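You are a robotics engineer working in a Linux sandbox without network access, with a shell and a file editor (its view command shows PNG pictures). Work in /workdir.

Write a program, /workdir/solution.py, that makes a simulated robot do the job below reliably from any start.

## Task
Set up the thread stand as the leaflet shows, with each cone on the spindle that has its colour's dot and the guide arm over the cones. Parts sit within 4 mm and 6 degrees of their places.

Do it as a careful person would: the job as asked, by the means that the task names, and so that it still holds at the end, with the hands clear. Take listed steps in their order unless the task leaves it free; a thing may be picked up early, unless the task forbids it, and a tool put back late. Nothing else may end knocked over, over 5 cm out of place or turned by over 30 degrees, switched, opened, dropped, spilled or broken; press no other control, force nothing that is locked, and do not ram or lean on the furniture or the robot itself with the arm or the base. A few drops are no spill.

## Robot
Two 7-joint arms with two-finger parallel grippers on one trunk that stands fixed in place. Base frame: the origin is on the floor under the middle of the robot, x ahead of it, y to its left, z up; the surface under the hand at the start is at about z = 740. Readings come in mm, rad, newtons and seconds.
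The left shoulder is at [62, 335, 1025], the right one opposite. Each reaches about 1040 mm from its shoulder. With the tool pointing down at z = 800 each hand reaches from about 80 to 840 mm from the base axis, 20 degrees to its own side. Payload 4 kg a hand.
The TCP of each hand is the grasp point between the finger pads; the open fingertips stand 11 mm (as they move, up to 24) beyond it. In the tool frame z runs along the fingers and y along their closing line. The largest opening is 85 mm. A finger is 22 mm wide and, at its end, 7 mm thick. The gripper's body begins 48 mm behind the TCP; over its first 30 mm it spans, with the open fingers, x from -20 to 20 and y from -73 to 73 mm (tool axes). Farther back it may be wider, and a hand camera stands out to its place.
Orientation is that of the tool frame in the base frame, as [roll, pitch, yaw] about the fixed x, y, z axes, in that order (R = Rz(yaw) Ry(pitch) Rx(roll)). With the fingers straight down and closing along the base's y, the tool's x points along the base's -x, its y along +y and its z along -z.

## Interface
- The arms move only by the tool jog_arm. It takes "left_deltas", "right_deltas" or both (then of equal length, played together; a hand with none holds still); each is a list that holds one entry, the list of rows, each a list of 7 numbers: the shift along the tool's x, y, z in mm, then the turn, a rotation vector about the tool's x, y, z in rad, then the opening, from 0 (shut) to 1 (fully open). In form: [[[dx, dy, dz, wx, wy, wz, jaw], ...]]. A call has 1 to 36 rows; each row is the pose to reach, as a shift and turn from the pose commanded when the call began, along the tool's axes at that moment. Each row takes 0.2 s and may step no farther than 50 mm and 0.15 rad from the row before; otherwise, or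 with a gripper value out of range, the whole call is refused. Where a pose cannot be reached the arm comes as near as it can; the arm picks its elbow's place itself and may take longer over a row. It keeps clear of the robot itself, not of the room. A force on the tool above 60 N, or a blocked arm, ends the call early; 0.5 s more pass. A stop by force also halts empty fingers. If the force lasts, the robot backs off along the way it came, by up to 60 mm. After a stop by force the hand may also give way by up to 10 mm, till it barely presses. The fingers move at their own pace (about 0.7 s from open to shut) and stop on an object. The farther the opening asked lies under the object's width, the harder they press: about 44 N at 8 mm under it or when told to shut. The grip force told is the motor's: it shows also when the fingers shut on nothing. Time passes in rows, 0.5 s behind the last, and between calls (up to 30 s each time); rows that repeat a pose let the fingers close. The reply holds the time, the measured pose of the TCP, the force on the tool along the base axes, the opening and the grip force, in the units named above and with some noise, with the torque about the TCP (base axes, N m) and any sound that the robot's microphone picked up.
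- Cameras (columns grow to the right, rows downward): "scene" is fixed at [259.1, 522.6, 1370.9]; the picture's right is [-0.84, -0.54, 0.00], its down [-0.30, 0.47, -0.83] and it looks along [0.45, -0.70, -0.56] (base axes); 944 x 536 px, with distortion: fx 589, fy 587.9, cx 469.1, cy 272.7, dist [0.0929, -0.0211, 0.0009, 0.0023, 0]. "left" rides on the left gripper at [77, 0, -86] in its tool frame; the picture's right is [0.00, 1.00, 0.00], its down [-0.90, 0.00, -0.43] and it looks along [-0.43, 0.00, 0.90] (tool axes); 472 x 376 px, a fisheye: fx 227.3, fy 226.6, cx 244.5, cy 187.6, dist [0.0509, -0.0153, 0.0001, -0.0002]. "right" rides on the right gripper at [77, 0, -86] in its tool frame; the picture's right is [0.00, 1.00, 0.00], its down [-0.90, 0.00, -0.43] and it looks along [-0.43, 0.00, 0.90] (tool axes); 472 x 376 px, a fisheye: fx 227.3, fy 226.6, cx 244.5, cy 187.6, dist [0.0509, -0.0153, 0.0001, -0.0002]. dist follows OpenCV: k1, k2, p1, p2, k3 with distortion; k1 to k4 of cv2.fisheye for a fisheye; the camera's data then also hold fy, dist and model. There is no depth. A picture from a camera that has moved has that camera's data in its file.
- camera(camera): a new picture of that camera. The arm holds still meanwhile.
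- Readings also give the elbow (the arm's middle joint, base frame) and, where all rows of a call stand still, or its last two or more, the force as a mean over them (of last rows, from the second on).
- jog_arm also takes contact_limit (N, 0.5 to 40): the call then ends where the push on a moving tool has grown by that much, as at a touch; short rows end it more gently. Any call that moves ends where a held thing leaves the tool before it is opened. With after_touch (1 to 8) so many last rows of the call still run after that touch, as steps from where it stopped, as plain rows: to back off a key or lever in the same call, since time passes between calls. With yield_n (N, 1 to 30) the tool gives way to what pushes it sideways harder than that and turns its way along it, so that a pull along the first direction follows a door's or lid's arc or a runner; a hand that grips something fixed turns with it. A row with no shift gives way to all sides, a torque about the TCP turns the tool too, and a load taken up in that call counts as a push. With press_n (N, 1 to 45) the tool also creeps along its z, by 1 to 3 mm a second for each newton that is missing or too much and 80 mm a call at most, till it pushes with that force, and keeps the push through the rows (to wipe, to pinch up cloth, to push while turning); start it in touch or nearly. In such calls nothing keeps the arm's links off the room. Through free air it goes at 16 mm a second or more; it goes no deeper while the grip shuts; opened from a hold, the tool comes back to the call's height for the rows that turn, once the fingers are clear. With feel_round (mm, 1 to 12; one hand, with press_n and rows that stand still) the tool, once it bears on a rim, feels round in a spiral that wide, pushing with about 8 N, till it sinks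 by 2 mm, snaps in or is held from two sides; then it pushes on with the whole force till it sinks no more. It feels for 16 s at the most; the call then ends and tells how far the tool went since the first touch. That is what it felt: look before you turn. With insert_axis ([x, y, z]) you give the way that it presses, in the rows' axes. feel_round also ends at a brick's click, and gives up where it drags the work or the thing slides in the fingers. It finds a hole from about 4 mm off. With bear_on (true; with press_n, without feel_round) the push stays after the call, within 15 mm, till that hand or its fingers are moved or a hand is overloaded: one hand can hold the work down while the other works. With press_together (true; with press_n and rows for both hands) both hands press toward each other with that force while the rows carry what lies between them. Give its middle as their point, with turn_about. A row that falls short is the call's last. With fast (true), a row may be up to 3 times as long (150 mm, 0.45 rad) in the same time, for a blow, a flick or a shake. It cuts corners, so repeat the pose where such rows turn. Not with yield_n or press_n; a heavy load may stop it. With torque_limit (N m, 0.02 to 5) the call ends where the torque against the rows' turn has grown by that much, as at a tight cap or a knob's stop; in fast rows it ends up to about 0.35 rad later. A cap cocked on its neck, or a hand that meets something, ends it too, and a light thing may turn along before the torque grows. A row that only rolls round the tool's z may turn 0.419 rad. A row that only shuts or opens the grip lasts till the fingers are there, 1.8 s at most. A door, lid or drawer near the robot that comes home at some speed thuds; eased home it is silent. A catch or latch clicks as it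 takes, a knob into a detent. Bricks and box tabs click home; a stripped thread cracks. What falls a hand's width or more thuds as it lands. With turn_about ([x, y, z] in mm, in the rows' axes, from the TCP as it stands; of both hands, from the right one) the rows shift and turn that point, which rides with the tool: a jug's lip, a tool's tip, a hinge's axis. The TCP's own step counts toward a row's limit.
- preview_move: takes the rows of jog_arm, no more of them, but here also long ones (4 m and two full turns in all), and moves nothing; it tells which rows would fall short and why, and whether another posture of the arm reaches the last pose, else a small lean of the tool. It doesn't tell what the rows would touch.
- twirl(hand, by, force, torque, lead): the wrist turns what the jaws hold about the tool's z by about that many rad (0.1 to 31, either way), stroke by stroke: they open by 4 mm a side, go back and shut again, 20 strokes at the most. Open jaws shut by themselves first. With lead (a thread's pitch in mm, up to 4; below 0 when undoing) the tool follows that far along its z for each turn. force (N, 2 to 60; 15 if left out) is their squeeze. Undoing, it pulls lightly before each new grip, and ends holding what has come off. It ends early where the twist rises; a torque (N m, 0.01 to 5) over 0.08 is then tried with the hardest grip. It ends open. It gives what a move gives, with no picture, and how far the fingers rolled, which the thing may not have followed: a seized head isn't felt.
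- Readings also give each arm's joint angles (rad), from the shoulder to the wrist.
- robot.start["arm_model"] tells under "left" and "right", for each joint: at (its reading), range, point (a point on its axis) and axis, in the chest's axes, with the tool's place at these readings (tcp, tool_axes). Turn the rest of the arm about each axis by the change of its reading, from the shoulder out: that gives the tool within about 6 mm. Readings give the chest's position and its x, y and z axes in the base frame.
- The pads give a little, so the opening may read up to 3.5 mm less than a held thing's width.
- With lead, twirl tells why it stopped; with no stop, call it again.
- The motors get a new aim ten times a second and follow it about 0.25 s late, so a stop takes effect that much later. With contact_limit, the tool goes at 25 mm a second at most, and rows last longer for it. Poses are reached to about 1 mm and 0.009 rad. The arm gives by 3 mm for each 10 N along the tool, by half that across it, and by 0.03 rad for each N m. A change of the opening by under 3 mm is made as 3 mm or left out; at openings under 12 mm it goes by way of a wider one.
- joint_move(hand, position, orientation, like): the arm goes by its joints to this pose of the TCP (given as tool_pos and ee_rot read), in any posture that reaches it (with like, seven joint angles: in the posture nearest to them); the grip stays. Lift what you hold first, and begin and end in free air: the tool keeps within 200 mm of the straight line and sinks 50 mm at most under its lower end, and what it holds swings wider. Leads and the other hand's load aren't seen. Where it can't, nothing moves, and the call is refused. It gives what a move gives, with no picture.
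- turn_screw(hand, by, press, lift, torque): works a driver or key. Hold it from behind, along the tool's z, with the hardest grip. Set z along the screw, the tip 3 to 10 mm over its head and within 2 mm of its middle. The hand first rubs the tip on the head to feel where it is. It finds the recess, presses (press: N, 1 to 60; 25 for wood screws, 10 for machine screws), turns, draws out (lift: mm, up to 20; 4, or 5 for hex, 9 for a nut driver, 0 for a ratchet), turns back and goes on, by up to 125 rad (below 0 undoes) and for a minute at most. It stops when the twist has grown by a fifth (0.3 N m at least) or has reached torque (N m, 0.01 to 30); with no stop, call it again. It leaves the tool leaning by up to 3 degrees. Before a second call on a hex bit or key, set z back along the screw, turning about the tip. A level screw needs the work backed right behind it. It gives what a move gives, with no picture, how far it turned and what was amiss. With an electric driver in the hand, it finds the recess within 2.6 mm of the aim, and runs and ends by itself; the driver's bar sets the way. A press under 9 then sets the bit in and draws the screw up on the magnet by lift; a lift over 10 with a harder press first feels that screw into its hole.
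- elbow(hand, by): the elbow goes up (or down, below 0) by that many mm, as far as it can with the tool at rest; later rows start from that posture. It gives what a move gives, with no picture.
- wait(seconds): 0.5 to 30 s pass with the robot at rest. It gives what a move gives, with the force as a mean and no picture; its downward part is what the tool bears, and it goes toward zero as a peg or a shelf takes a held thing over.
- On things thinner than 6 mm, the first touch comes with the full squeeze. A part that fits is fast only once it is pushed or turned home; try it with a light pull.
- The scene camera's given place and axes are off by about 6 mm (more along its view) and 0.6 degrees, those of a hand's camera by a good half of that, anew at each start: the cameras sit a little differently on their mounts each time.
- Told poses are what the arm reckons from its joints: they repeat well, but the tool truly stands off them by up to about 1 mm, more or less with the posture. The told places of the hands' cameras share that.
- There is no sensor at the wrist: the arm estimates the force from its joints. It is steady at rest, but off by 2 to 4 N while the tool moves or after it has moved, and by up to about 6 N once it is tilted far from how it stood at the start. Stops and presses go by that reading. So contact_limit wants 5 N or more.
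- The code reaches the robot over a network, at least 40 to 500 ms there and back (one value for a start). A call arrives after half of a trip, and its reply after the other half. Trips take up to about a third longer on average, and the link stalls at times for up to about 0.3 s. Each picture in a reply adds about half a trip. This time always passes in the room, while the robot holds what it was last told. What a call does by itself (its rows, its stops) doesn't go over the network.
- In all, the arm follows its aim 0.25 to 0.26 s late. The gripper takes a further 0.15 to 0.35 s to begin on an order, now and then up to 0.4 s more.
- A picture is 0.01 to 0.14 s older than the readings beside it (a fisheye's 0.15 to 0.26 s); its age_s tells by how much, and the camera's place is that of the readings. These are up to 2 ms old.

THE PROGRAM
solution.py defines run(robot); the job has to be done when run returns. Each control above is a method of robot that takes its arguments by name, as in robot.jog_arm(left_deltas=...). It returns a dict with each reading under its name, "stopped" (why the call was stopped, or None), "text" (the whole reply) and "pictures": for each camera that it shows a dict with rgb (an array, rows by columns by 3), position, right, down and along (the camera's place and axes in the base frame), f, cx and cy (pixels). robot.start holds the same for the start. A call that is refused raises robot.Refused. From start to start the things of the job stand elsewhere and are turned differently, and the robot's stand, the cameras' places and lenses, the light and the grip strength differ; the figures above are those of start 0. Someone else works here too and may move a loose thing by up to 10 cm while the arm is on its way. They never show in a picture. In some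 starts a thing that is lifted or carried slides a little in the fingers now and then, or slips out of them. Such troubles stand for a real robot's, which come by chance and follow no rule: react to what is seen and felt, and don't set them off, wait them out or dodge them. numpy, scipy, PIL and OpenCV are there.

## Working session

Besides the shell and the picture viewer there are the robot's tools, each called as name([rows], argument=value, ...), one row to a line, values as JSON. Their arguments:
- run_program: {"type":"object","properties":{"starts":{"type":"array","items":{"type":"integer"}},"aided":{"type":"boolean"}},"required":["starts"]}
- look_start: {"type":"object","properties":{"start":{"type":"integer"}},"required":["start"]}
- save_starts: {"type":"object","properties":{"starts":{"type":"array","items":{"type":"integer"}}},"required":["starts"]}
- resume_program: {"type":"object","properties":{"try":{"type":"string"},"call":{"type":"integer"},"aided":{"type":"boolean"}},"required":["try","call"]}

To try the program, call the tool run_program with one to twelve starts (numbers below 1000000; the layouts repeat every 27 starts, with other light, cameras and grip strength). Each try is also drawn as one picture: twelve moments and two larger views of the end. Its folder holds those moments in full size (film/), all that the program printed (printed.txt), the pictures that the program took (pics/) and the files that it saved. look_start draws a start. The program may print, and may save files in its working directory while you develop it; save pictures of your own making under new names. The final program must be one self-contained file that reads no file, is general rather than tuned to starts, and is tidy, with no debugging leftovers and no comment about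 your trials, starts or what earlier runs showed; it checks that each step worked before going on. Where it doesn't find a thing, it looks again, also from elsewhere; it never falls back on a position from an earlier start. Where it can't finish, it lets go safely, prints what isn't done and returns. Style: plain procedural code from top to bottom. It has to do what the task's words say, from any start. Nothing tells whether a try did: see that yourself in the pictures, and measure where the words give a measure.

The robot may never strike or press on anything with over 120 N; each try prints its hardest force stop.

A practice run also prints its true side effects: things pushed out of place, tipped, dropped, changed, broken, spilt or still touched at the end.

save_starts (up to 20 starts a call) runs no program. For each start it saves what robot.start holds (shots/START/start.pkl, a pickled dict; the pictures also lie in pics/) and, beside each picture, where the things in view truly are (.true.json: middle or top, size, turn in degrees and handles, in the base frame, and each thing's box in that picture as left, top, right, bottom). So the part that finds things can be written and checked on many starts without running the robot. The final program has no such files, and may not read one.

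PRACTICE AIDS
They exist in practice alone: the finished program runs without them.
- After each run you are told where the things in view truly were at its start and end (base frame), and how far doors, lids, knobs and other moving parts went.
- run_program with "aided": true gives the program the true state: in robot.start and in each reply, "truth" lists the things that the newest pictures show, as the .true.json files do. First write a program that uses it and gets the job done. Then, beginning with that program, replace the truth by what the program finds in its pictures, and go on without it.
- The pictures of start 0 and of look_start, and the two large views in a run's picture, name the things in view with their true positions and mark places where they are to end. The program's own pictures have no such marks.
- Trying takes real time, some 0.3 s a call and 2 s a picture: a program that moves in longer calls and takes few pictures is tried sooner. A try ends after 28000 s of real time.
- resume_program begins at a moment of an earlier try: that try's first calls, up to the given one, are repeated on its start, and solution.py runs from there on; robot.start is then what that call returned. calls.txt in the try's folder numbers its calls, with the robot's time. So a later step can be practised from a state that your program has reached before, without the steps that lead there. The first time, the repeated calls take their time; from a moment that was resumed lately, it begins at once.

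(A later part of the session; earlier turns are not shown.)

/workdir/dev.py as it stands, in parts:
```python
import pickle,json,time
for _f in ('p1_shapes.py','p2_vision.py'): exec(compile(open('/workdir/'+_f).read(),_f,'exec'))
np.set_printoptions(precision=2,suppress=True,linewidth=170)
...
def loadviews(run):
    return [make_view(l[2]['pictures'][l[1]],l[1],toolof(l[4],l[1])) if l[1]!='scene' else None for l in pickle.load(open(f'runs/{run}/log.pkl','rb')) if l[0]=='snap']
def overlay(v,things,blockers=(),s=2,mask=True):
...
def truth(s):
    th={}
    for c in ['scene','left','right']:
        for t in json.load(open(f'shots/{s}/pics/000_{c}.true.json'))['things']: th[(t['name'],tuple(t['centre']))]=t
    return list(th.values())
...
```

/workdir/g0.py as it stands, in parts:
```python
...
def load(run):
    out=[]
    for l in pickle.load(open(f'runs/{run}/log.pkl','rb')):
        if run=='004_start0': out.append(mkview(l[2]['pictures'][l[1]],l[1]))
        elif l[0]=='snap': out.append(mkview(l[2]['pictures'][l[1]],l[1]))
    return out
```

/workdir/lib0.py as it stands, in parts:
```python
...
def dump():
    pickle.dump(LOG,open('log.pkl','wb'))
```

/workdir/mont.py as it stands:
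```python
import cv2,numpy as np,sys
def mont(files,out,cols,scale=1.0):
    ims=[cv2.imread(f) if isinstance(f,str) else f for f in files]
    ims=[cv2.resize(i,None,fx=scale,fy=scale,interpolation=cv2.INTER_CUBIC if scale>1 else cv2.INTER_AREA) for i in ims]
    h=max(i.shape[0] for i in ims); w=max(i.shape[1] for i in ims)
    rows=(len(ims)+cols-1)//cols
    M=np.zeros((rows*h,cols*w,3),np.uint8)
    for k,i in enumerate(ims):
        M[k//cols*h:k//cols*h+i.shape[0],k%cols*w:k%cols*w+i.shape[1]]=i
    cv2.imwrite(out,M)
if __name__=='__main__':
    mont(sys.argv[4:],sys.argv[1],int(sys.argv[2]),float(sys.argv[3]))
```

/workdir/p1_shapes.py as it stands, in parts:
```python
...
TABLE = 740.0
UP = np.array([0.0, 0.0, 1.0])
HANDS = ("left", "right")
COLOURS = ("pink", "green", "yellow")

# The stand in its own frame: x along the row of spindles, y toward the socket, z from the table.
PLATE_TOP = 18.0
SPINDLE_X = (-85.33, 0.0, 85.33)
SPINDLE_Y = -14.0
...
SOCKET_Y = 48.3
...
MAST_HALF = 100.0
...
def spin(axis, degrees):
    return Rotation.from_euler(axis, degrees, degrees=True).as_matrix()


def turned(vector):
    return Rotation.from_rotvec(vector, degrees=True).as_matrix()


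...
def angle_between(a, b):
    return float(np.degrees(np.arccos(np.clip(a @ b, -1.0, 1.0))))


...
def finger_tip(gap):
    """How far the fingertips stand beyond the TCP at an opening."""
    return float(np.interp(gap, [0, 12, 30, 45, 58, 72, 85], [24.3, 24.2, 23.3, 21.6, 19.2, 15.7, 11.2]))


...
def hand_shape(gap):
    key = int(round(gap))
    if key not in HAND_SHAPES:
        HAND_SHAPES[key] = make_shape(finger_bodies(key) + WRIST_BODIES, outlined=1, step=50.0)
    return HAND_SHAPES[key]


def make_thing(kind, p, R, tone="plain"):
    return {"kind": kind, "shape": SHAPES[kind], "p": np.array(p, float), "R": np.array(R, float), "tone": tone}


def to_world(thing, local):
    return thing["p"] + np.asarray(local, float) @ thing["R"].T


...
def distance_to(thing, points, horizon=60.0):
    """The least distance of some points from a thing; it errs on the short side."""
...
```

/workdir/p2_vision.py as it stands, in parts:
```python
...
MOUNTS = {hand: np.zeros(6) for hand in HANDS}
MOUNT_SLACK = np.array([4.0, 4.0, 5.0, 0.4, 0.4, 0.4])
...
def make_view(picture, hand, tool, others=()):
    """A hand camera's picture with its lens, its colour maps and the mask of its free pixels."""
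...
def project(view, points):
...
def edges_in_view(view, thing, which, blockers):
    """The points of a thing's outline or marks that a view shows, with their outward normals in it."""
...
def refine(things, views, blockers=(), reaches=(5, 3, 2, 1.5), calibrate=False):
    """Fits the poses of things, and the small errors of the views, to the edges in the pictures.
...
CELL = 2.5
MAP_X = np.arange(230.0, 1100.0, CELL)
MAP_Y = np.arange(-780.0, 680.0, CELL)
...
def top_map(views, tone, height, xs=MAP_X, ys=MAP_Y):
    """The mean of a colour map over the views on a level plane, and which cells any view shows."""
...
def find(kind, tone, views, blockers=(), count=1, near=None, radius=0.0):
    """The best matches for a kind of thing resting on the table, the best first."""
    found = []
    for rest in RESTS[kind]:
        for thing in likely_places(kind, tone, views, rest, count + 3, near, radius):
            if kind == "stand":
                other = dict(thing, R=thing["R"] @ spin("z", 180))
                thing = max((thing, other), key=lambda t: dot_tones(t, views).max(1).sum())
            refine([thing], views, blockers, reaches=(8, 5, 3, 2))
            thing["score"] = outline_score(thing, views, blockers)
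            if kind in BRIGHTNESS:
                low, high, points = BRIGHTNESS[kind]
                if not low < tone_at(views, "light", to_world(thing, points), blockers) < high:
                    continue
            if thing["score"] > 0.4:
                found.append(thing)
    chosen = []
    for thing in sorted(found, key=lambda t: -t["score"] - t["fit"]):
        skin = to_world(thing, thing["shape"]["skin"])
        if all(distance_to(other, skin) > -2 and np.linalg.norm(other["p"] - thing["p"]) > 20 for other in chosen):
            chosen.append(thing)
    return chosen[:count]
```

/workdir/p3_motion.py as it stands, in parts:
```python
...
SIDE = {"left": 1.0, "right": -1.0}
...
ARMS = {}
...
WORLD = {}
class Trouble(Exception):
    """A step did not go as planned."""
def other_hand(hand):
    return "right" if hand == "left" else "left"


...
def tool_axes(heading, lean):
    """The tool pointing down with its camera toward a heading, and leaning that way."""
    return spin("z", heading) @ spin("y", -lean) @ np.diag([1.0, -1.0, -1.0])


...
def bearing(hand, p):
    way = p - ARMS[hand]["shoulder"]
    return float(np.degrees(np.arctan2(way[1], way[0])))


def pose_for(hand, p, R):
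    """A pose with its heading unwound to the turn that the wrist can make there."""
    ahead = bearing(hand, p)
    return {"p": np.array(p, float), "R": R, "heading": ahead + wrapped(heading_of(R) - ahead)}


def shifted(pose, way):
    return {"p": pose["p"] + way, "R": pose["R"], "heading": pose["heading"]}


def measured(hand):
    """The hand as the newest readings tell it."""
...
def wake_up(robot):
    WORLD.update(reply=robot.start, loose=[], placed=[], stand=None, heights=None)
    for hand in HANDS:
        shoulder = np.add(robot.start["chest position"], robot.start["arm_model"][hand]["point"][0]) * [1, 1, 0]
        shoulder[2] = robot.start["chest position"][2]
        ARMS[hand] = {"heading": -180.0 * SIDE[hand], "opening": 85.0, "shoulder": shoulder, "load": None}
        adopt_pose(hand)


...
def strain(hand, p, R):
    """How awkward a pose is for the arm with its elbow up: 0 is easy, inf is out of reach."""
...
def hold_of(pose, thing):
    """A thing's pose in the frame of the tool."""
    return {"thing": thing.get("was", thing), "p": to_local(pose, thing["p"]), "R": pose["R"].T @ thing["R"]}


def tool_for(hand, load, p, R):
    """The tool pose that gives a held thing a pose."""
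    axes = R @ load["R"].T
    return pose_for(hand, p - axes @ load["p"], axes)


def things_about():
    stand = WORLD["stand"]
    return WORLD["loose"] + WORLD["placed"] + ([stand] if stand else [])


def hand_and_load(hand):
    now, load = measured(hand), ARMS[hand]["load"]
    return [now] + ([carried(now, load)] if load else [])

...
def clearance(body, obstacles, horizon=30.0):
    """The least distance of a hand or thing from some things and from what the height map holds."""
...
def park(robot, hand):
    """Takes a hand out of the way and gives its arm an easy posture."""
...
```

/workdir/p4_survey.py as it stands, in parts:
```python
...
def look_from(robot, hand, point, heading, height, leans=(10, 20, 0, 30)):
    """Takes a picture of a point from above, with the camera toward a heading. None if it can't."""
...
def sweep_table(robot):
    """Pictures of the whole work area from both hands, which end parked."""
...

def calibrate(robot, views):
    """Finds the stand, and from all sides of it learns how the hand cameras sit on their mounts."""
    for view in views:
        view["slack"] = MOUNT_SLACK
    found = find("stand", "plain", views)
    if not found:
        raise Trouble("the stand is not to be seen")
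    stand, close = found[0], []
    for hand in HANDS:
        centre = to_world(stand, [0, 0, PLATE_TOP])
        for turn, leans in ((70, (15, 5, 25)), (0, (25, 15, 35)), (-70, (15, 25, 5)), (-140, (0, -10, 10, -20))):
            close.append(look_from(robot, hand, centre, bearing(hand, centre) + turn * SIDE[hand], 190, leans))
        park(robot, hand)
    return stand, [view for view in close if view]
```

View /workdir/start0/pics/000_scene.png

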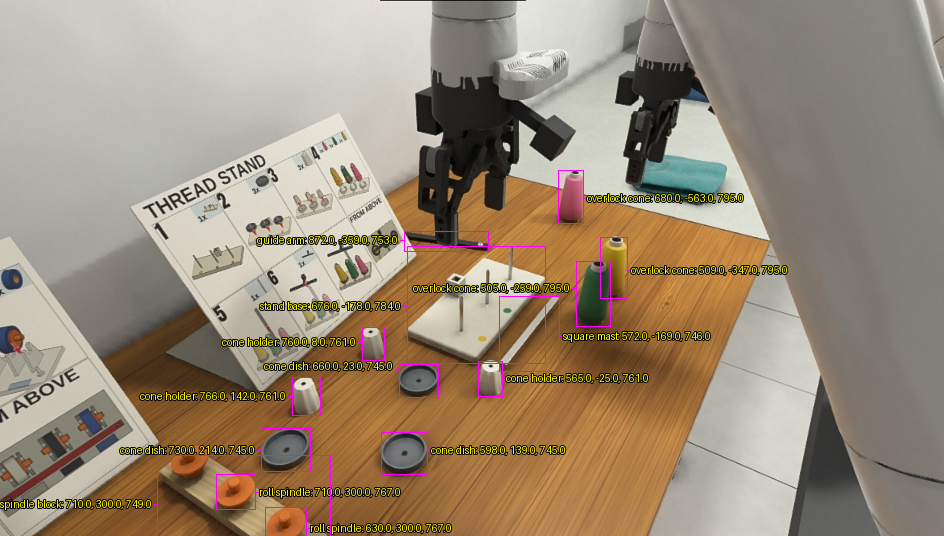

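```bash
cd /workdir && python3 - <<'EOF'
s=open('p3_motion.py').read()
s=s.replace('''        ARMS[hand] = {"heading": -180.0 * SIDE[hand], "opening": 85.0, "shoulder": shoulder, "load": None}
''','''        heading = -180.0 * SIDE[hand] * np.sign(robot.start[hand + "_joint angles"][6])
        ARMS[hand] = {"heading": heading, "opening": 85.0, "shoulder": shoulder, "load": None}
''')
open('p3_motion.py','w').write(s)
s=open('p4_survey.py').read()
s=s[:s.index('def calibrate')]+'''def calibrate(robot, views):
    """Finds the stand, and from all sides of it learns how the hand cameras sit on their mounts."""
    for view in views:
        view["slack"] = MOUNT_SLACK
    found = find("stand", "plain", views)
    if not found:
        raise Trouble("the stand is not to be seen")
    stand, close = found[0], []
    for hand in HANDS:
        centre = to_world(stand, [0, 0, PLATE_TOP])
        for turn, leans in ((70, (15, 5, 25)), (0, (25, 15, 35)), (-70, (15, 25, 5)), (-140, (0, -10, 10, -20))):
            close.append(look_from(robot, hand, centre, bearing(hand, centre) + turn * SIDE[hand], 190, leans))
        park(robot, hand)
    for view in views:
        del view["slack"]
    views += [view for view in close if view]
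    refine([stand], views, reaches=(12, 8, 5, 3), calibrate=True)
    WORLD["stand"] = stand


def find_parts(views):
    """Adds to the loose parts those that are still missed and that the views show."""
    for kind, tone, count in KIT:
        missed = count - sum(t["kind"] == kind and t["tone"] == tone for t in all_parts())
        if missed:
            WORLD["loose"] += find(kind, tone, views, things_about(), missed)


def height_map(views):
    """How high whatever covers the table may stand, apart from the stand and its parts."""
    masked = []
    for view in views:
        cover = np.zeros(view["free"].shape, np.uint8)
        for thing in things_about() + view["others"]:
            for body in thing["shape"]["bodies"]:
                points = to_world(thing, body)
                if ((points - view["p"]) @ view["R"][:, 2]).min() > 0:
                    cv2.fillConvexPoly(cover, cv2.convexHull(project(view, points).round().astype(np.int32)), 1)
        masked.append(dict(view, free=view["free"] * (1 - cv2.dilate(cover, np.ones((9, 9), np.uint8)))))
    _, seen, wood = top_map(masked, "wood", 0.0)
    covered = seen & (wood < 0.5) & (np.cumsum(wood > 0.5, 0) > 8)
    covered = cv2.morphologyEx(covered.astype(np.uint8), cv2.MORPH_OPEN, np.ones((5, 5), np.uint8))
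    broad = cv2.morphologyEx(covered, cv2.MORPH_OPEN, np.ones((15, 45), np.uint8))
    leaning = np.minimum(1.9 * CELL * np.cumsum(np.cumsum(broad, 0) > 0, 0), 300.0)
    heights = np.maximum(60.0 * covered, leaning).astype(np.float32)
    return cv2.dilate(heights, np.ones((5, 5), np.uint8))


def survey(robot):
    """Calibrates the cameras and finds the stand, its parts and what else stands on the table."""
    views = [make_view(robot.start["pictures"][h], h, measured(h), [measured(other_hand(h))]) for h in HANDS]
    views += sweep_table(robot)
    calibrate(robot, views)
    find_parts(views)
    refine(things_about(), views, calibrate=True)
    WORLD["heights"] = height_map(views)
    return views
'''
open('p4_survey.py','w').write(s)
s=open('p1_shapes.py').read()
s=s.replace('''COLOURS = ("pink", "green", "yellow")
''','''COLOURS = ("pink", "green", "yellow")
KIT = [("cone", colour, 1) for colour in COLOURS]
KIT += [("guide", "plain", 1), ("mast", "plain", 1), ("dish", "plain", 3), ("holder", "plain", 3)]
''')
open('p1_shapes.py','w').write(s)
s=open('p3_motion.py').read()
s=s.replace('''def things_about():
    stand = WORLD["stand"]
    return WORLD["loose"] + WORLD["placed"] + ([stand] if stand else [])
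''','''def things_about():
    stand = WORLD["stand"]
    return WORLD["loose"] + WORLD["placed"] + ([stand] if stand else [])


def all_parts():
    return WORLD["loose"] + WORLD["placed"] + [arm["load"]["thing"] for arm in ARMS.values() if arm["load"]]
''')
open('p3_motion.py','w').write(s)
s=open('p2_vision.py').read()
s=s.replace('''        if all(distance_to(other, skin) > -2 and np.linalg.norm(other["p"] - thing["p"]) > 20 for other in chosen):''','''        if all(distance_to(other, skin) > -2 and np.linalg.norm(other["p"] - thing["p"]) > 20 for other in chosen + list(blockers)):''')
open('p2_vision.py','w').write(s)
EOF
cat > rp.py <<'EOF'
# offline replay of a logged try
import pickle,json,time,glob,sys,os
os.chdir('/workdir')
for _f in sorted(glob.glob('/workdir/p[1-9]_*.py')): exec(compile(open(_f).read(),_f,'exec'))
np.set_printoptions(precision=2,suppress=True,linewidth=170)
from mont import mont
class End(BaseException): pass
class Replay:
    class Refused(Exception): pass
    def __init__(self,run,upto=10**9):
        self.start,self.log=pickle.load(open(f'runs/{run}/log.pkl','rb')); self.i=0; self.upto=min(upto,len(self.log))
    def __getattr__(self,name):
        def call(**kw):
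            if self.i>=self.upto: raise End('end of log')
            n,k,r=self.log[self.i]
            if n!=name: raise End(f'diverged at {self.i}: {n} logged, {name} asked')
            self.i+=1
            if isinstance(r,str): raise self.Refused(r)
            return r
        return call
def overlay(v,things,blockers=(),s=2,mask=False):
    im=np.clip(v['image'],0,255)[:,:,::-1].astype(np.uint8)
    im=cv2.resize(im,None,fx=s,fy=s,interpolation=cv2.INTER_CUBIC)
    if mask:
        cs,_=cv2.findContours(cv2.resize(v['free'],None,fx=s,fy=s).round().astype(np.uint8),cv2.RETR_LIST,cv2.CHAIN_APPROX_NONE); cv2.drawContours(im,cs,-1,(255,255,0),1)
    for t in things:
        for w,c in (('outline',(255,0,0)),('marks',(0,0,255))):
            for p in edges_in_view(v,t,w,list(things)+list(blockers))[1]:
                x,y=((p+.5)*s-.5).round().astype(int); cv2.circle(im,(int(x),int(y)),0 if s<3 else 1,c,-1)
    return im
def truth(s):
    th={}
    for c in ['scene','left','right']:
        for t in json.load(open(f'shots/{s}/pics/000_{c}.true.json'))['things']: th[(t['name'],tuple(t['centre']))]=t
    return list(th.values())
def reset():
    for h in HANDS: MOUNTS[h]=np.zeros(6)
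EOF
cat > t10.py <<'EOF'
exec(open('/workdir/rp.py').read())
s=int(sys.argv[1]); rb=Replay(f'006_start{s}'); wake_up(rb); t0=time.time(); views=survey(rb)
out=[f'start {s} {time.time()-t0:.0f}s mounts {MOUNTS["left"]} {MOUNTS["right"]}']
T=truth(s); N={'stand':'stand base','dish':'cone dish','holder':'cone holder','cone':'overlock cone','mast':'square mast','guide':'guide arm'}
l=[]
for t in things_about():
    c=to_world(t,[0,-29.75,0]) if t['kind']=='guide' else t['p']
    e=min([np.linalg.norm(np.array(q['centre'][:2])-c[:2]) for q in T if q['name']==N[t['kind']]]+[999])
    l.append(f"{t['kind'][0]}:{e:.1f}/{t['score']:.2f}/{t['fit']:.2f}")
print(out[0],'\n  ',len(l),' '.join(l))
H=WORLD['heights']; im=cv2.applyColorMap((H/300*255).astype(np.uint8),cv2.COLORMAP_JET)
for t in things_about():
    for b in t['shape']['bodies']:
        P=to_world(t,b); cv2.fillConvexPoly(im,cv2.convexHull(np.c_[(P[:,1]-MAP_Y[0])/CELL,(P[:,0]-MAP_X[0])/CELL].round().astype(np.int32)),(255,255,255))
cv2.imwrite(f'v/h{s}.png',im[::-1,::-1])
W={k:v for k,v in WORLD.items()}
pickle.dump((W,ARMS,MOUNTS),open(f'v/w{s}.pkl','wb'))
EOF
nproc; for s in 0 4 8 17 20 22 23 25 26; do OMP_NUM_THREADS=1 python3 t10.py $s & done; wait; python3 -c "
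from mont import mont
mont([f'v/h{s}.png' for s in (0,4,8,17,20,22,23,25,26)],'v/a.png',3,0.8)"
```

```text
2
start 26 82s mounts [-2.44  1.21  0.83  0.09 -0.22  0.2 ] [ 2.78 -0.78  1.21 -0.35  0.31 -0.19] 
   12 c:0.3/0.90/0.90 c:0.9/0.95/0.91 c:1.3/0.94/0.79 g:0.9/0.86/0.98 m:0.7/0.82/0.81 d:1.3/0.98/0.82 d:1.0/0.97/0.82 d:0.6/0.98/0.83 h:1.0/0.97/0.94 h:0.4/0.94/0.90 h:1.5/0.84/0.81 s:0.6/0.97/0.96
start 17 84s mounts [ 2.78 -0.99 -3.36  0.05 -0.02  0.14] [ 4.08  2.56 -8.83 -0.03 -0.1   0.09] 
   12 c:0.1/0.87/0.88 c:0.5/0.91/0.82 c:1.3/0.84/0.72 g:0.7/0.86/0.97 m:0.3/0.85/0.77 d:0.3/0.99/0.79 d:0.8/0.89/0.82 d:0.7/0.92/0.79 h:0.3/0.98/0.90 h:0.4/0.94/0.98 h:0.2/0.95/0.90 s:0.2/0.94/0.95
start 23 84s mounts [-2.55  1.26 -5.41 -0.35  0.2  -0.09] [ 2.63  2.39 -2.36 -0.12 -0.07 -0.22] 
   12 c:1.2/0.94/0.94 c:0.4/0.90/0.88 c:0.6/0.83/0.74 g:1.3/0.88/0.98 m:0.9/0.79/0.83 d:1.4/0.97/0.86 d:0.8/0.98/0.82 d:1.1/0.99/0.82 h:0.4/0.97/0.98 h:1.5/0.96/0.78 h:0.6/0.99/0.96 s:0.9/0.96/0.95
start 25 85s mounts [ 0.87  0.98 -3.04 -0.27  0.04  0.18] [ 3.39 -0.85 -2.47 -0.03  0.32 -0.4 ] 
   12 c:1.6/0.89/0.96 c:0.6/0.92/0.90 c:1.4/0.89/0.80 g:2.1/0.84/0.98 m:0.6/0.76/0.85 d:0.6/0.98/0.85 d:1.4/0.99/0.86 d:1.4/0.98/0.83 h:1.0/0.98/0.90 h:1.3/0.95/0.96 h:0.7/0.98/0.86 s:0.6/0.97/0.96
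start 4 85s mounts [ 0.26  1.51  0.92  0.09 -0.06  0.34] [ 5.48  0.93  0.52 -0.07 -0.34  0.07] 
   12 c:0.8/0.92/0.93 c:0.7/0.90/0.89 c:0.9/0.89/0.76 g:1.0/0.90/0.98 m:0.6/0.79/0.85 d:1.2/0.99/0.86 d:1.1/0.99/0.86 d:1.1/0.96/0.85 h:1.0/0.98/0.96 h:0.6/0.97/0.84 h:1.0/0.97/0.93 s:0.9/0.99/0.96
start 8 85s mounts [-1.43 -1.51  1.24 -0.23  0.23 -0.14] [-2.42  2.8   3.08 -0.32 -0.2  -0.02] 
   12 c:0.7/0.92/0.86 c:0.6/0.90/0.86 c:0.5/0.85/0.63 g:1.6/0.87/0.97 m:0.6/0.83/0.75 d:0.8/0.98/0.78 d:1.2/0.97/0.78 d:1.2/0.94/0.81 h:0.5/0.96/0.87 h:0.5/0.91/0.86 h:0.4/0.88/0.84 s:0.6/0.90/0.96
start 0 86s mounts [ 4.17  4.26 -5.98 -0.17 -0.04  0.14] [ 3.7   1.78  6.09 -0.15  0.03 -0.45] 
   12 c:2.8/0.83/0.89 c:0.6/0.86/0.86 c:1.3/0.82/0.72 g:1.1/0.88/0.97 m:0.2/0.82/0.77 d:0.5/0.98/0.84 d:1.6/0.97/0.86 d:1.1/0.98/0.82 h:0.8/0.98/0.73 h:0.9/0.93/0.89 h:0.9/0.97/0.84 s:0.9/0.95/0.95
start 20 86s mounts [ 2.09 -0.21  2.51 -0.07  0.42 -0.53] [ 1.    1.58 -1.72 -0.22 -0.14  0.01] 
   12 c:1.4/0.95/0.90 c:0.7/0.87/0.90 c:1.3/0.92/0.74 g:0.6/0.88/0.98 m:0.7/0.90/0.81 d:1.0/0.98/0.80 d:1.1/0.97/0.83 d:1.2/0.92/0.86 h:0.5/0.98/0.95 h:1.3/0.95/0.91 h:0.9/0.93/0.76 s:0.8/0.97/0.95
start 22 86s mounts [ 0.08 -2.55  2.97  0.2  -0.33 -0.25] [ 0.81  1.58 -0.42  0.06 -0.39 -0.05] 
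   12 c:1.0/0.91/0.95 c:1.0/0.85/0.93 c:0.9/0.95/0.84 g:1.3/0.86/0.98 m:0.5/0.83/0.73 d:1.2/0.99/0.86 d:1.3/0.99/0.86 d:0.3/0.95/0.87 h:1.3/0.97/0.91 h:0.9/0.92/0.91 h:1.4/0.86/0.92 s:0.8/0.94/0.96
```

View /workdir/v/a.png

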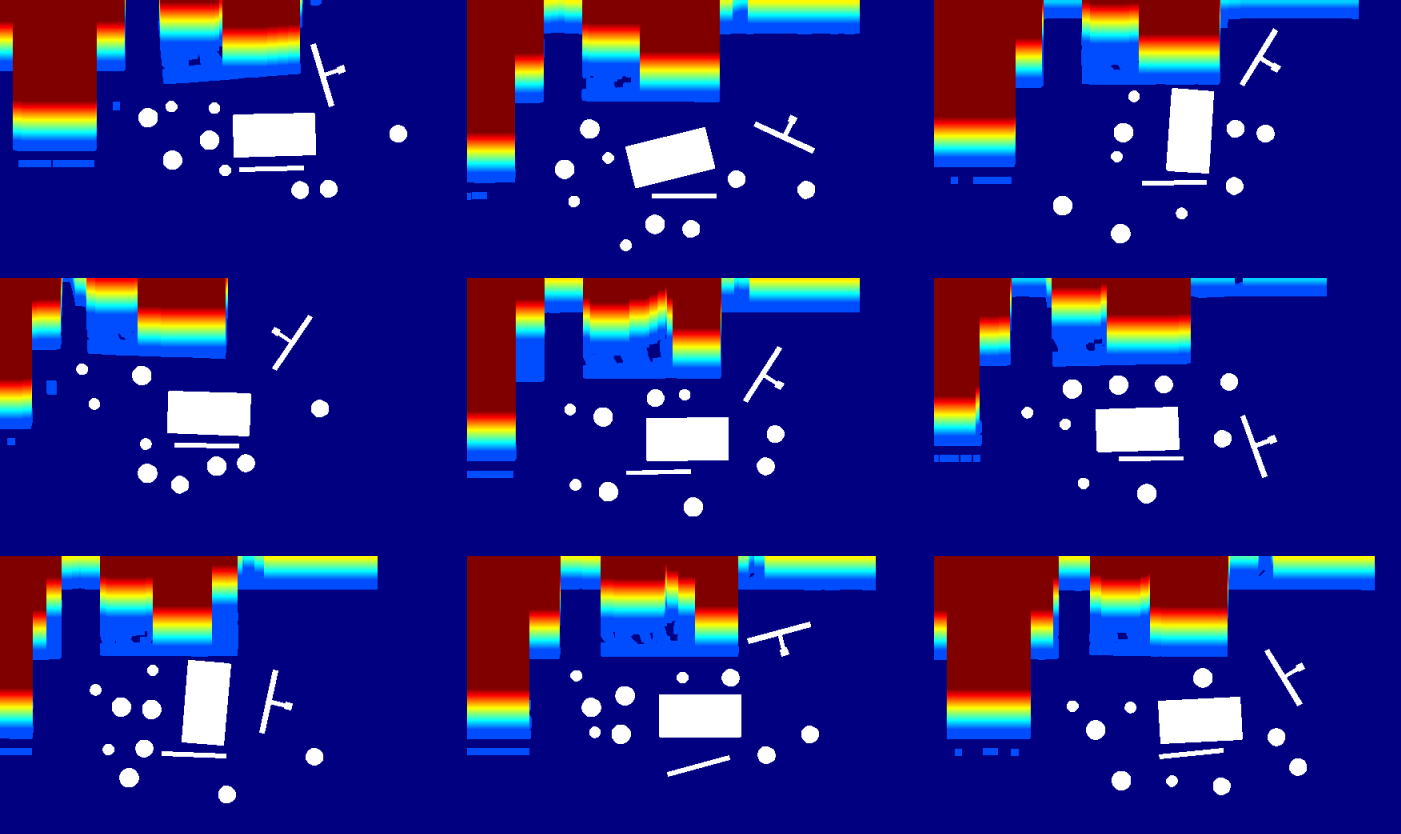

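```bash
cd /workdir && python3 - <<'EOF'
s=open('p4_survey.py').read()
a=s.index('    broad = cv2.morph'); b=s.index('def survey')
s=s[:a]+'''    solid = cv2.morphologyEx(covered, cv2.MORPH_CLOSE, np.ones((21, 21), np.uint8))
    broad = cv2.morphologyEx(solid, cv2.MORPH_OPEN, np.ones((15, 45), np.uint8))
    leaning = np.zeros(broad.shape, np.float32)
    for i in range(1, len(leaning)):
        goes_on = (broad[i] > 0) | ((leaning[i - 1] > 0) & ((solid[i] > 0) | ~seen[i]))
        leaning[i] = goes_on * np.minimum(leaning[i - 1] + 1.9 * CELL, 300.0)
    return cv2.dilate(np.maximum(np.float32(60.0) * covered, leaning), np.ones((5, 5), np.uint8))


'''+s[b:]
open('p4_survey.py','w').write(s)
EOF
for s in 0 4 8 20 23 25; do OMP_NUM_THREADS=1 python3 t10.py $s >/dev/null & done; wait; python3 -c "
from mont import mont
mont([f'v/h{s}.png' for s in (0,4,8,20,23,25)],'v/a.png',3,0.6)"
```

```text
(no output)
```

View /workdir/v/a.png

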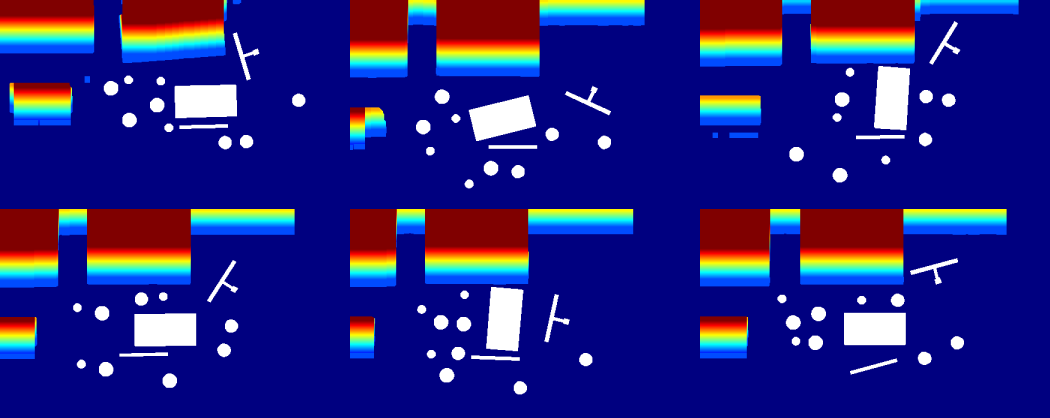

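```bash
cd /workdir && python3 - <<'EOF'
s=open('p4_survey.py').read()
s=s.replace('''    return cv2.dilate(np.maximum(np.float32(60.0) * covered, leaning)''','''    _, labels = cv2.connectedComponents((leaning > 0).astype(np.uint8))
    leaning *= np.isin(labels, labels[MAP_X > 950])
    return cv2.dilate(np.maximum(np.float32(60.0) * covered, leaning)''')
open('p4_survey.py','w').write(s)
EOF
cat > p5_plan.py <<'EOF'
# ---------------------------------------------------------------- choosing grasps

ROUND = ("dish", "holder", "cone")
PAD_HALF = 11.0
CAP_DEPTH = 20.0

# For each kind: the height of its origin when it is seated, and how far above that it comes free.
SEATS = {
    "dish": (PLATE_TOP, 70.0),
    "holder": (PLATE_TOP + 3.0, 67.0),
    "cone": (PLATE_TOP + 3.0, 67.0),
    "mast": (PLATE_TOP + MAST_HALF, 30.0),
    "guide": (PLATE_TOP + 2 * MAST_HALF - CAP_DEPTH, CAP_DEPTH),
}

# For each kind: its width where it is taken, the height of that place when it stands upright,
# and how far along its axis that place is when it lies.
GRIPS = {
    "dish": (58.0, 1.5, 0.0),
    "holder": (29.0, 20.0, 26.0),
    "cone": (43.0, 68.0, 60.0),
    "mast": (12.0, 0.0, 55.0),
    "guide": (21.0, 10.5, 0.0),
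}

# The turns that leave each kind as good as it was.
SYMMETRIES = {kind: [spin("z", yaw) for yaw in range(0, 360, 15)] for kind in ROUND}
SYMMETRIES["mast"] = [spin("z", yaw) @ spin("x", flip) for yaw in range(0, 360, 90) for flip in (0, 180)]
SYMMETRIES["guide"] = [np.eye(3)]


def seat_of(kind, slot):
    """Where a part belongs on the stand."""
    stand = WORLD["stand"]
    place = [SPINDLE_X[slot], SPINDLE_Y] if kind in ROUND else [0.0, SOCKET_Y]
    seat = make_thing(kind, to_world(stand, place + [SEATS[kind][0]]), stand["R"])
    masts = [t for t in WORLD["placed"] if t["kind"] == "mast"]
    if kind == "guide" and masts:
        seat["R"] = nearest_turn(masts[0], seat)
        seat["p"] = masts[0]["p"] + seat["R"][:, 2] * (MAST_HALF - CAP_DEPTH)
    return dict(seat, slot=slot)


def nearest_turn(goal, thing):
    """Of the ways to stand like the goal, the one that is nearest to how a thing stands."""
    if goal["kind"] in ROUND:
        across = np.cross(thing["R"][:, 2], goal["R"][:, 2])
        return turned(across / (np.linalg.norm(across) + 1e-9) * angle_between(thing["R"][:, 2], goal["R"][:, 2])) @ thing["R"]
    return max((goal["R"] @ turn for turn in SYMMETRIES[goal["kind"]]), key=lambda R: np.trace(R.T @ thing["R"]))


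def lowest_of(thing):
    return min(to_world(thing, body)[:, 2].min() for body in thing["shape"]["bodies"])


def highest_of(thing):
    return max(to_world(thing, body)[:, 2].max() for body in thing["shape"]["bodies"])


def grasp_pose(hand, thing, heading, lean):
    """The tool pose that takes a resting thing from a heading, with the pads well on it."""
    width, height, along = GRIPS[thing["kind"]]
    axis, floor = thing["R"][:, 2], lowest_of(thing)
    ahead = spin("z", heading)[:, 0] * (1.0 if lean >= 0 else -1.0)
    point, inset = thing["p"], PAD_HALF - 0.2 * abs(lean)
    if abs(axis[2]) < 0.7:
        point = point + axis * along * (-np.sign(axis @ ahead) if thing["kind"] == "mast" else 1.0)
        low, inset = max(point[2] - 12.0, floor + 1.5), 0.0
    elif thing["kind"] in ("dish", "guide"):
        low = floor + height
    else:
        inset = PAD_HALF - 0.1 * abs(lean)
        low = point[2] + axis[2] * height - inset * np.tan(np.radians(abs(lean)))
    R = tool_axes(heading, lean)
    corner = np.r_[(point - inset * ahead)[:2], low]
    return pose_for(hand, corner - R @ [-PAD_HALF if lean >= 0 else PAD_HALF, 0.0, finger_tip(width)], R)


def ways_to_take(thing):
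    """The headings and leans from which a resting thing can be taken, each with its cost."""
    axis = thing["R"][:, 2]
    if abs(axis[2]) < 0.7:
        first = np.degrees(np.arctan2(axis[1], axis[0]))
        return [(first + turn, lean, ((lean - 42) / 20) ** 2) for turn in (0, 180) for lean in (0, 15, 25, 35, 45, 55)]
    if thing["kind"] == "guide":
        first = np.degrees(np.arctan2(thing["R"][1, 0], thing["R"][0, 0]))
        leans = (-40, -30, -20, -10, 0, 10, 20, 27, 34, 41, 48)
        return [(first + turn, lean, ((lean - 8) / 35) ** 2) for turn in range(0, 360, 90) for lean in leans]
    return [(heading, lean, (lean / 35) ** 2) for heading in range(0, 360, 15) for lean in (0, 10, 18, 26, 33, 40)]


def rough_plans(thing, goal, hands=HANDS):
    """The ways to take a thing and bring it to a goal, the easiest for the arm first."""
    plans, rise = [], UP * (SEATS[thing["kind"]][1] + 25.0)
    for hand in hands:
        strains = {}
        for heading, lean, cost in ways_to_take(thing):
            take = grasp_pose(hand, thing, heading, lean)
            cost += max(strain(hand, take["p"] + way, take["R"]) for way in (0.0, 60.0 * UP))
            load = hold_of(take, thing)
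            for turn in SYMMETRIES[thing["kind"]] if cost < 9 else []:
                leave = tool_for(hand, load, goal["p"], goal["R"] @ turn)
                if leave["R"][2, 2] > -0.25 or abs(leave["R"][2, 1]) > 0.3:
                    continue
                key = (hand, *np.round(leave["R"][:, [0, 2]].ravel(), 2), round(leave["p"][2]))
                if key not in strains:
                    strains[key] = max(strain(hand, leave["p"] + way, leave["R"]) for way in (0.0, rise))
                total = cost + strains[key] + abs(leave["heading"] - take["heading"]) / 300
                if total < 12:
                    plans.append({"cost": total, "hand": hand, "heading": heading, "lean": lean, "take": take, "leave": leave, "load": load, "key": key})
    return sorted(plans, key=lambda plan: plan["cost"])


def tightness(pose, width, obstacles, rises):
    """The cost of coming down to a pose among obstacles, and the opening to do it with."""
    options = []
    for slack, extra in ((16.0, 0.0), (9.0, 1.0)):
        bodies = [dict(shifted(pose, UP * rise), shape=hand_shape(width + slack)) for rise in rises]
        room = min(clearance(body, obstacles, 14.0) for body in bodies)
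        if lowest_of(bodies[0]) < TABLE + 1.0:
            room = 0.0
        options.append((extra + ((14.0 - room) / 6) ** 2 if room >= 2.5 else np.inf, width + slack))
        if room > 9:
            break
    return min(options)


def make_plans(thing, goal, hands=HANDS, count=6):
    """The best few ways to take a thing and bring it to a goal without touching anything else."""
    width, obstacles = GRIPS[thing["kind"]][0], [t for t in things_about() if t is not thing and t is not thing.get("was")]
    known, plans = {}, []
    for plan in rough_plans(thing, goal, hands):
        if len(plans) >= count and plan["cost"] > plans[count - 1]["cost"]:
            break
        key = (plan["hand"], plan["heading"], plan["lean"])
        if key not in known:
            known[key] = tightness(plan["take"], width, obstacles, (0.0, 30.0))
        if known[key][0] < np.inf and plan["key"] not in known:
            known[plan["key"]] = tightness(plan["leave"], width, obstacles, (0.0, 30.0, 60.0))
        if known[key][0] < np.inf and known[plan["key"]][0] < np.inf:
            (first, opening), (second, release) = known[key], known[plan["key"]]
            plans.append(dict(plan, cost=plan["cost"] + first + second, opening=opening, release=release, thing=thing, goal=goal))
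            plans.sort(key=lambda plan: plan["cost"])
    return plans[:count]


EOF
cat > t11.py <<'EOF'
# offline planning on true layouts
exec(open('/workdir/rp.py').read())
def world_of(s):
    st=pickle.load(open(f'shots/{s}/start.pkl','rb'))
    class R: start=st
    wake_up(R)
    N={'stand base':'stand','cone dish':'dish','cone holder':'holder','overlock cone':'cone','square mast':'mast','guide arm':'guide'}
    return N,truth(s)
if __name__=='__main__':
    N,T=world_of(0)
    for t in T:
        if t['name'] in ('stand base','square mast','guide arm','overlock cone'): print(t)
    W=pickle.load(open('v/w0.pkl','rb'))[0]
    for t in W['loose'][3:5]+[W['stand']]: print(t['kind'],t['p'],np.degrees(np.arctan2(t['R'][1],t['R'][0])))
EOF
python3 t11.py; cat tab.py
```

```text
{'name': 'stand base', 'centre': [676.0, -178.0, 784.0], 'size': [256.0, 132.0, 88.0], 'yaw': -88.0, 'tilt': 0, 'foot_top_z': [740.0, 828.0], 'box': [227, 207, 359, 275]}
{'name': 'overlock cone', 'centre': [509.0, -347.0, 795.0], 'size': [53.0, 53.0, 110.0], 'yaw': 178.0, 'tilt': 0, 'foot_top_z': [740.0, 850.0], 'box': [176, 142, 217, 191]}
{'name': 'overlock cone', 'centre': [505.0, -259.0, 795.0], 'size': [53.0, 53.0, 110.0], 'yaw': -95.0, 'tilt': 0, 'foot_top_z': [740.0, 850.0], 'box': [238, 141, 272, 190]}
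{'name': 'overlock cone', 'centre': [680.0, -563.0, 795.0], 'size': [53.0, 53.0, 110.0], 'yaw': -141.0, 'tilt': 0, 'foot_top_z': [740.0, 850.0], 'box': [81, 222, 126, 275]}
{'name': 'square mast', 'centre': [572.0, -169.0, 746.0], 'size': [12.0, 12.0, 200.0], 'yaw': 142.0, 'tilt': 90, 'foot_top_z': [740.0, 752.0], 'box': [248, 186, 357, 198]}
{'name': 'guide arm', 'centre': [872.0, -359.0, 753.0], 'size': [200.0, 81.0, 26.0], 'yaw': -163.0, 'tilt': 0, 'foot_top_z': [740.0, 766.0], 'box': [191, 266, 238, 318]}
guide [ 881.54 -388.04  740.5 ] [-163.18  -73.18  -83.55]
mast [ 571.84 -169.08  745.81] [ -18.24 -178.55   91.45]
stand [ 676.82 -178.42  739.71] [-88.45   1.55 135.3 ]
import json,pickle,sys
for s in range(int(sys.argv[1]),int(sys.argv[2])):
    th={}
    for c in ['scene','left','right']:
        for t in json.load(open(f'shots/{s}/pics/000_{c}.true.json'))['things']:
            th.setdefault((t['name'],tuple(t['centre'])),(t,[]))[1].append(c[0])
    st=pickle.load(open(f'shots/{s}/start.pkl','rb'))
    print('==',s,st['left_tool_pos'],st['right_tool_pos'],st['pictures']['scene']['position'],st['pictures']['scene']['along'], st['chest position'])
    by={}
    for (n,c),(t,cs) in sorted(th.items()):
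        by.setdefault(n,[]).append(f"{int(c[0])},{int(c[1])},{int(c[2])}"+(f"/{t['yaw']:.0f}" if n in('stand base','square mast','guide arm') else '')+(f" T{t['tilt']}" if t['tilt'] else ''))
    print('   ',' | '.join(f"{n}: {'  '.join(v)}" for n,v in by.items() if n not in ('roll spindle',)))
```

```bash
cd /workdir && cat > t12.py <<'EOF'
exec(open('/workdir/rp.py').read())
for s in map(int,sys.argv[1:]):
    W,A,M=pickle.load(open(f'v/w{s}.pkl','rb')); WORLD.update(W); ARMS.update(A); MOUNTS.update(M)
    print('start',s); t0=time.time()
    for kind in ('dish','holder','cone','mast','guide'):
        slots=[0,1,2] if kind in ROUND else [1]
        for slot in slots:
            P=[p for t in WORLD['loose'] if t['kind']==kind for p in make_plans(t,seat_of(kind,slot),count=2)]
            P.sort(key=lambda p:p['cost'])
            if not P:
                t=[t for t in WORLD['loose'] if t['kind']==kind][0]; print('  ',kind,'NONE',t['p'])
            else:
                p=P[0]; t=p['thing']
                print(f"   {kind} {t['p'][:2].round()} {p['hand']} c{p['cost']:.1f} h{p['take']['heading']:.0f}>{p['leave']['heading']:.0f} l{p['lean']} o{p['opening']} {p['release']}",end=';' if slot<2 and kind in ROUND else '\n')
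            WORLD['loose']=[x for x in WORLD['loose'] if x is not t]; g=seat_of(kind,slot); t.update(p=g['p'],R=g['R']); WORLD['placed'].append(t)
    print('  ',time.time()-t0)
EOF
python3 t12.py 0 4 8 23
```

```text
start 0
   dish [731. 215.] left c2.6 h-45>-43 l18 o74.0 74.0;   dish [660.  24.] right c2.6 h45>52 l18 o74.0 74.0;   dish [598. 140.] right c2.6 h60>53 l18 o74.0 74.0
   holder [566. -25.] right c0.0 h60>65 l0 o45.0 45.0;   holder [761.   8.] right c1.1 h45>47 l18 o45.0 45.0;   holder [766. 143.] right c2.5 h45>52 l33 o45.0 45.0
   cone [ 508. -348.] right c0.0 h120>119 l0 o59.0 59.0;   cone [ 505. -260.] right c0.0 h-60>-63 l0 o59.0 59.0;   cone [ 681. -566.] right c0.0 h-75>-82 l0 o59.0 59.0
   mast [ 572. -169.] right c0.7 h-89>-88 l45 o28.0 28.0
   guide [ 882. -388.] right c2.0 h17>92 l34 o37.0 37.0
   11.014836311340332
start 4
   dish [398.  91.] left c2.6 h-120>-117 l18 o74.0 74.0;   dish [695. 295.] left c2.6 h60>54 l18 o74.0 74.0;   dish [569. 373.] left c2.7 h-75>-68 l18 o74.0 74.0
   holder [605. 237.] left c0.0 h30>33 l0 o45.0 45.0;   holder [333. 182.] right c0.0 h0>-6 l0 o45.0 45.0;   holder [469. 344.] left c0.0 h-75>-82 l0 o45.0 45.0
   cone [383. -22.] left c0.0 h-15>-11 l0 o59.0 59.0;   cone [ 539. -164.] right c0.0 h120>117 l0 o59.0 59.0;   cone [ 505. -382.] right c0.0 h-30>-25 l0 o59.0 59.0
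   mast [485.   0.] right c0.9 h90>-76 l35 o28.0 28.0
   guide [ 726. -339.] right c0.4 h-25>14 l20 o37.0 37.0
   10.272188901901245
start 8
   dish [456. 277.] right c2.6 h15>16 l18 o74.0 74.0;   dish [685.  87.] left c2.6 h-45>-51 l18 o74.0 74.0;   dish [368.  95.] right c2.6 h135>128 l18 o74.0 74.0
   holder [609. 107.] right c1.1 h-15>-12 l18 o45.0 45.0;   holder [432. -95.] right c0.0 h135>132 l0 o45.0 45.0;   holder [798.  53.] left c1.2 h-30>-39 l18 o45.0 45.0
   cone [ 681. -357.] right c0.3 h15>14 l18 o59.0 59.0;   cone [ 517. -260.] right c0.1 h-45>-48 l10 o59.0 59.0;   cone [ 696. -264.] right c0.0 h-15>-22 l0 o59.0 59.0
   mast [528. -71.] right c0.5 h-90>-94 l35 o28.0 28.0
   guide [ 887. -389.] right c0.8 h-32>-4 l34 o37.0 37.0
   8.659013986587524
start 23
   dish [627. 300.] left c2.6 h75>73 l18 o74.0 74.0;   dish [619. 205.] left c2.6 h45>44 l18 o74.0 74.0;   dish [405. 275.] right c2.6 h-0>7 l18 o74.0 74.0
   holder [494. 340.] left c0.0 h-75>-77 l0 o45.0 45.0;   holder [680. 380.] left c0.0 h-60>-53 l0 o45.0 45.0;   holder [741. 201.] left c0.7 h-30>-24 l10 o45.0 45.0
   cone [353. -30.] right c0.0 h150>151 l0 o59.0 59.0;   cone [497. 227.] left c0.0 h45>41 l0 o59.0 59.0;   cone [ 471. -304.] left c0.3 h-45>-47 l18 o59.0 59.0
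   mast [478.  73.] left c1.4 h-92>85 l35 o28.0 28.0
   guide [ 630. -222.] right c1.1 h-103>85 l27 o37.0 37.0
   11.124351024627686
```

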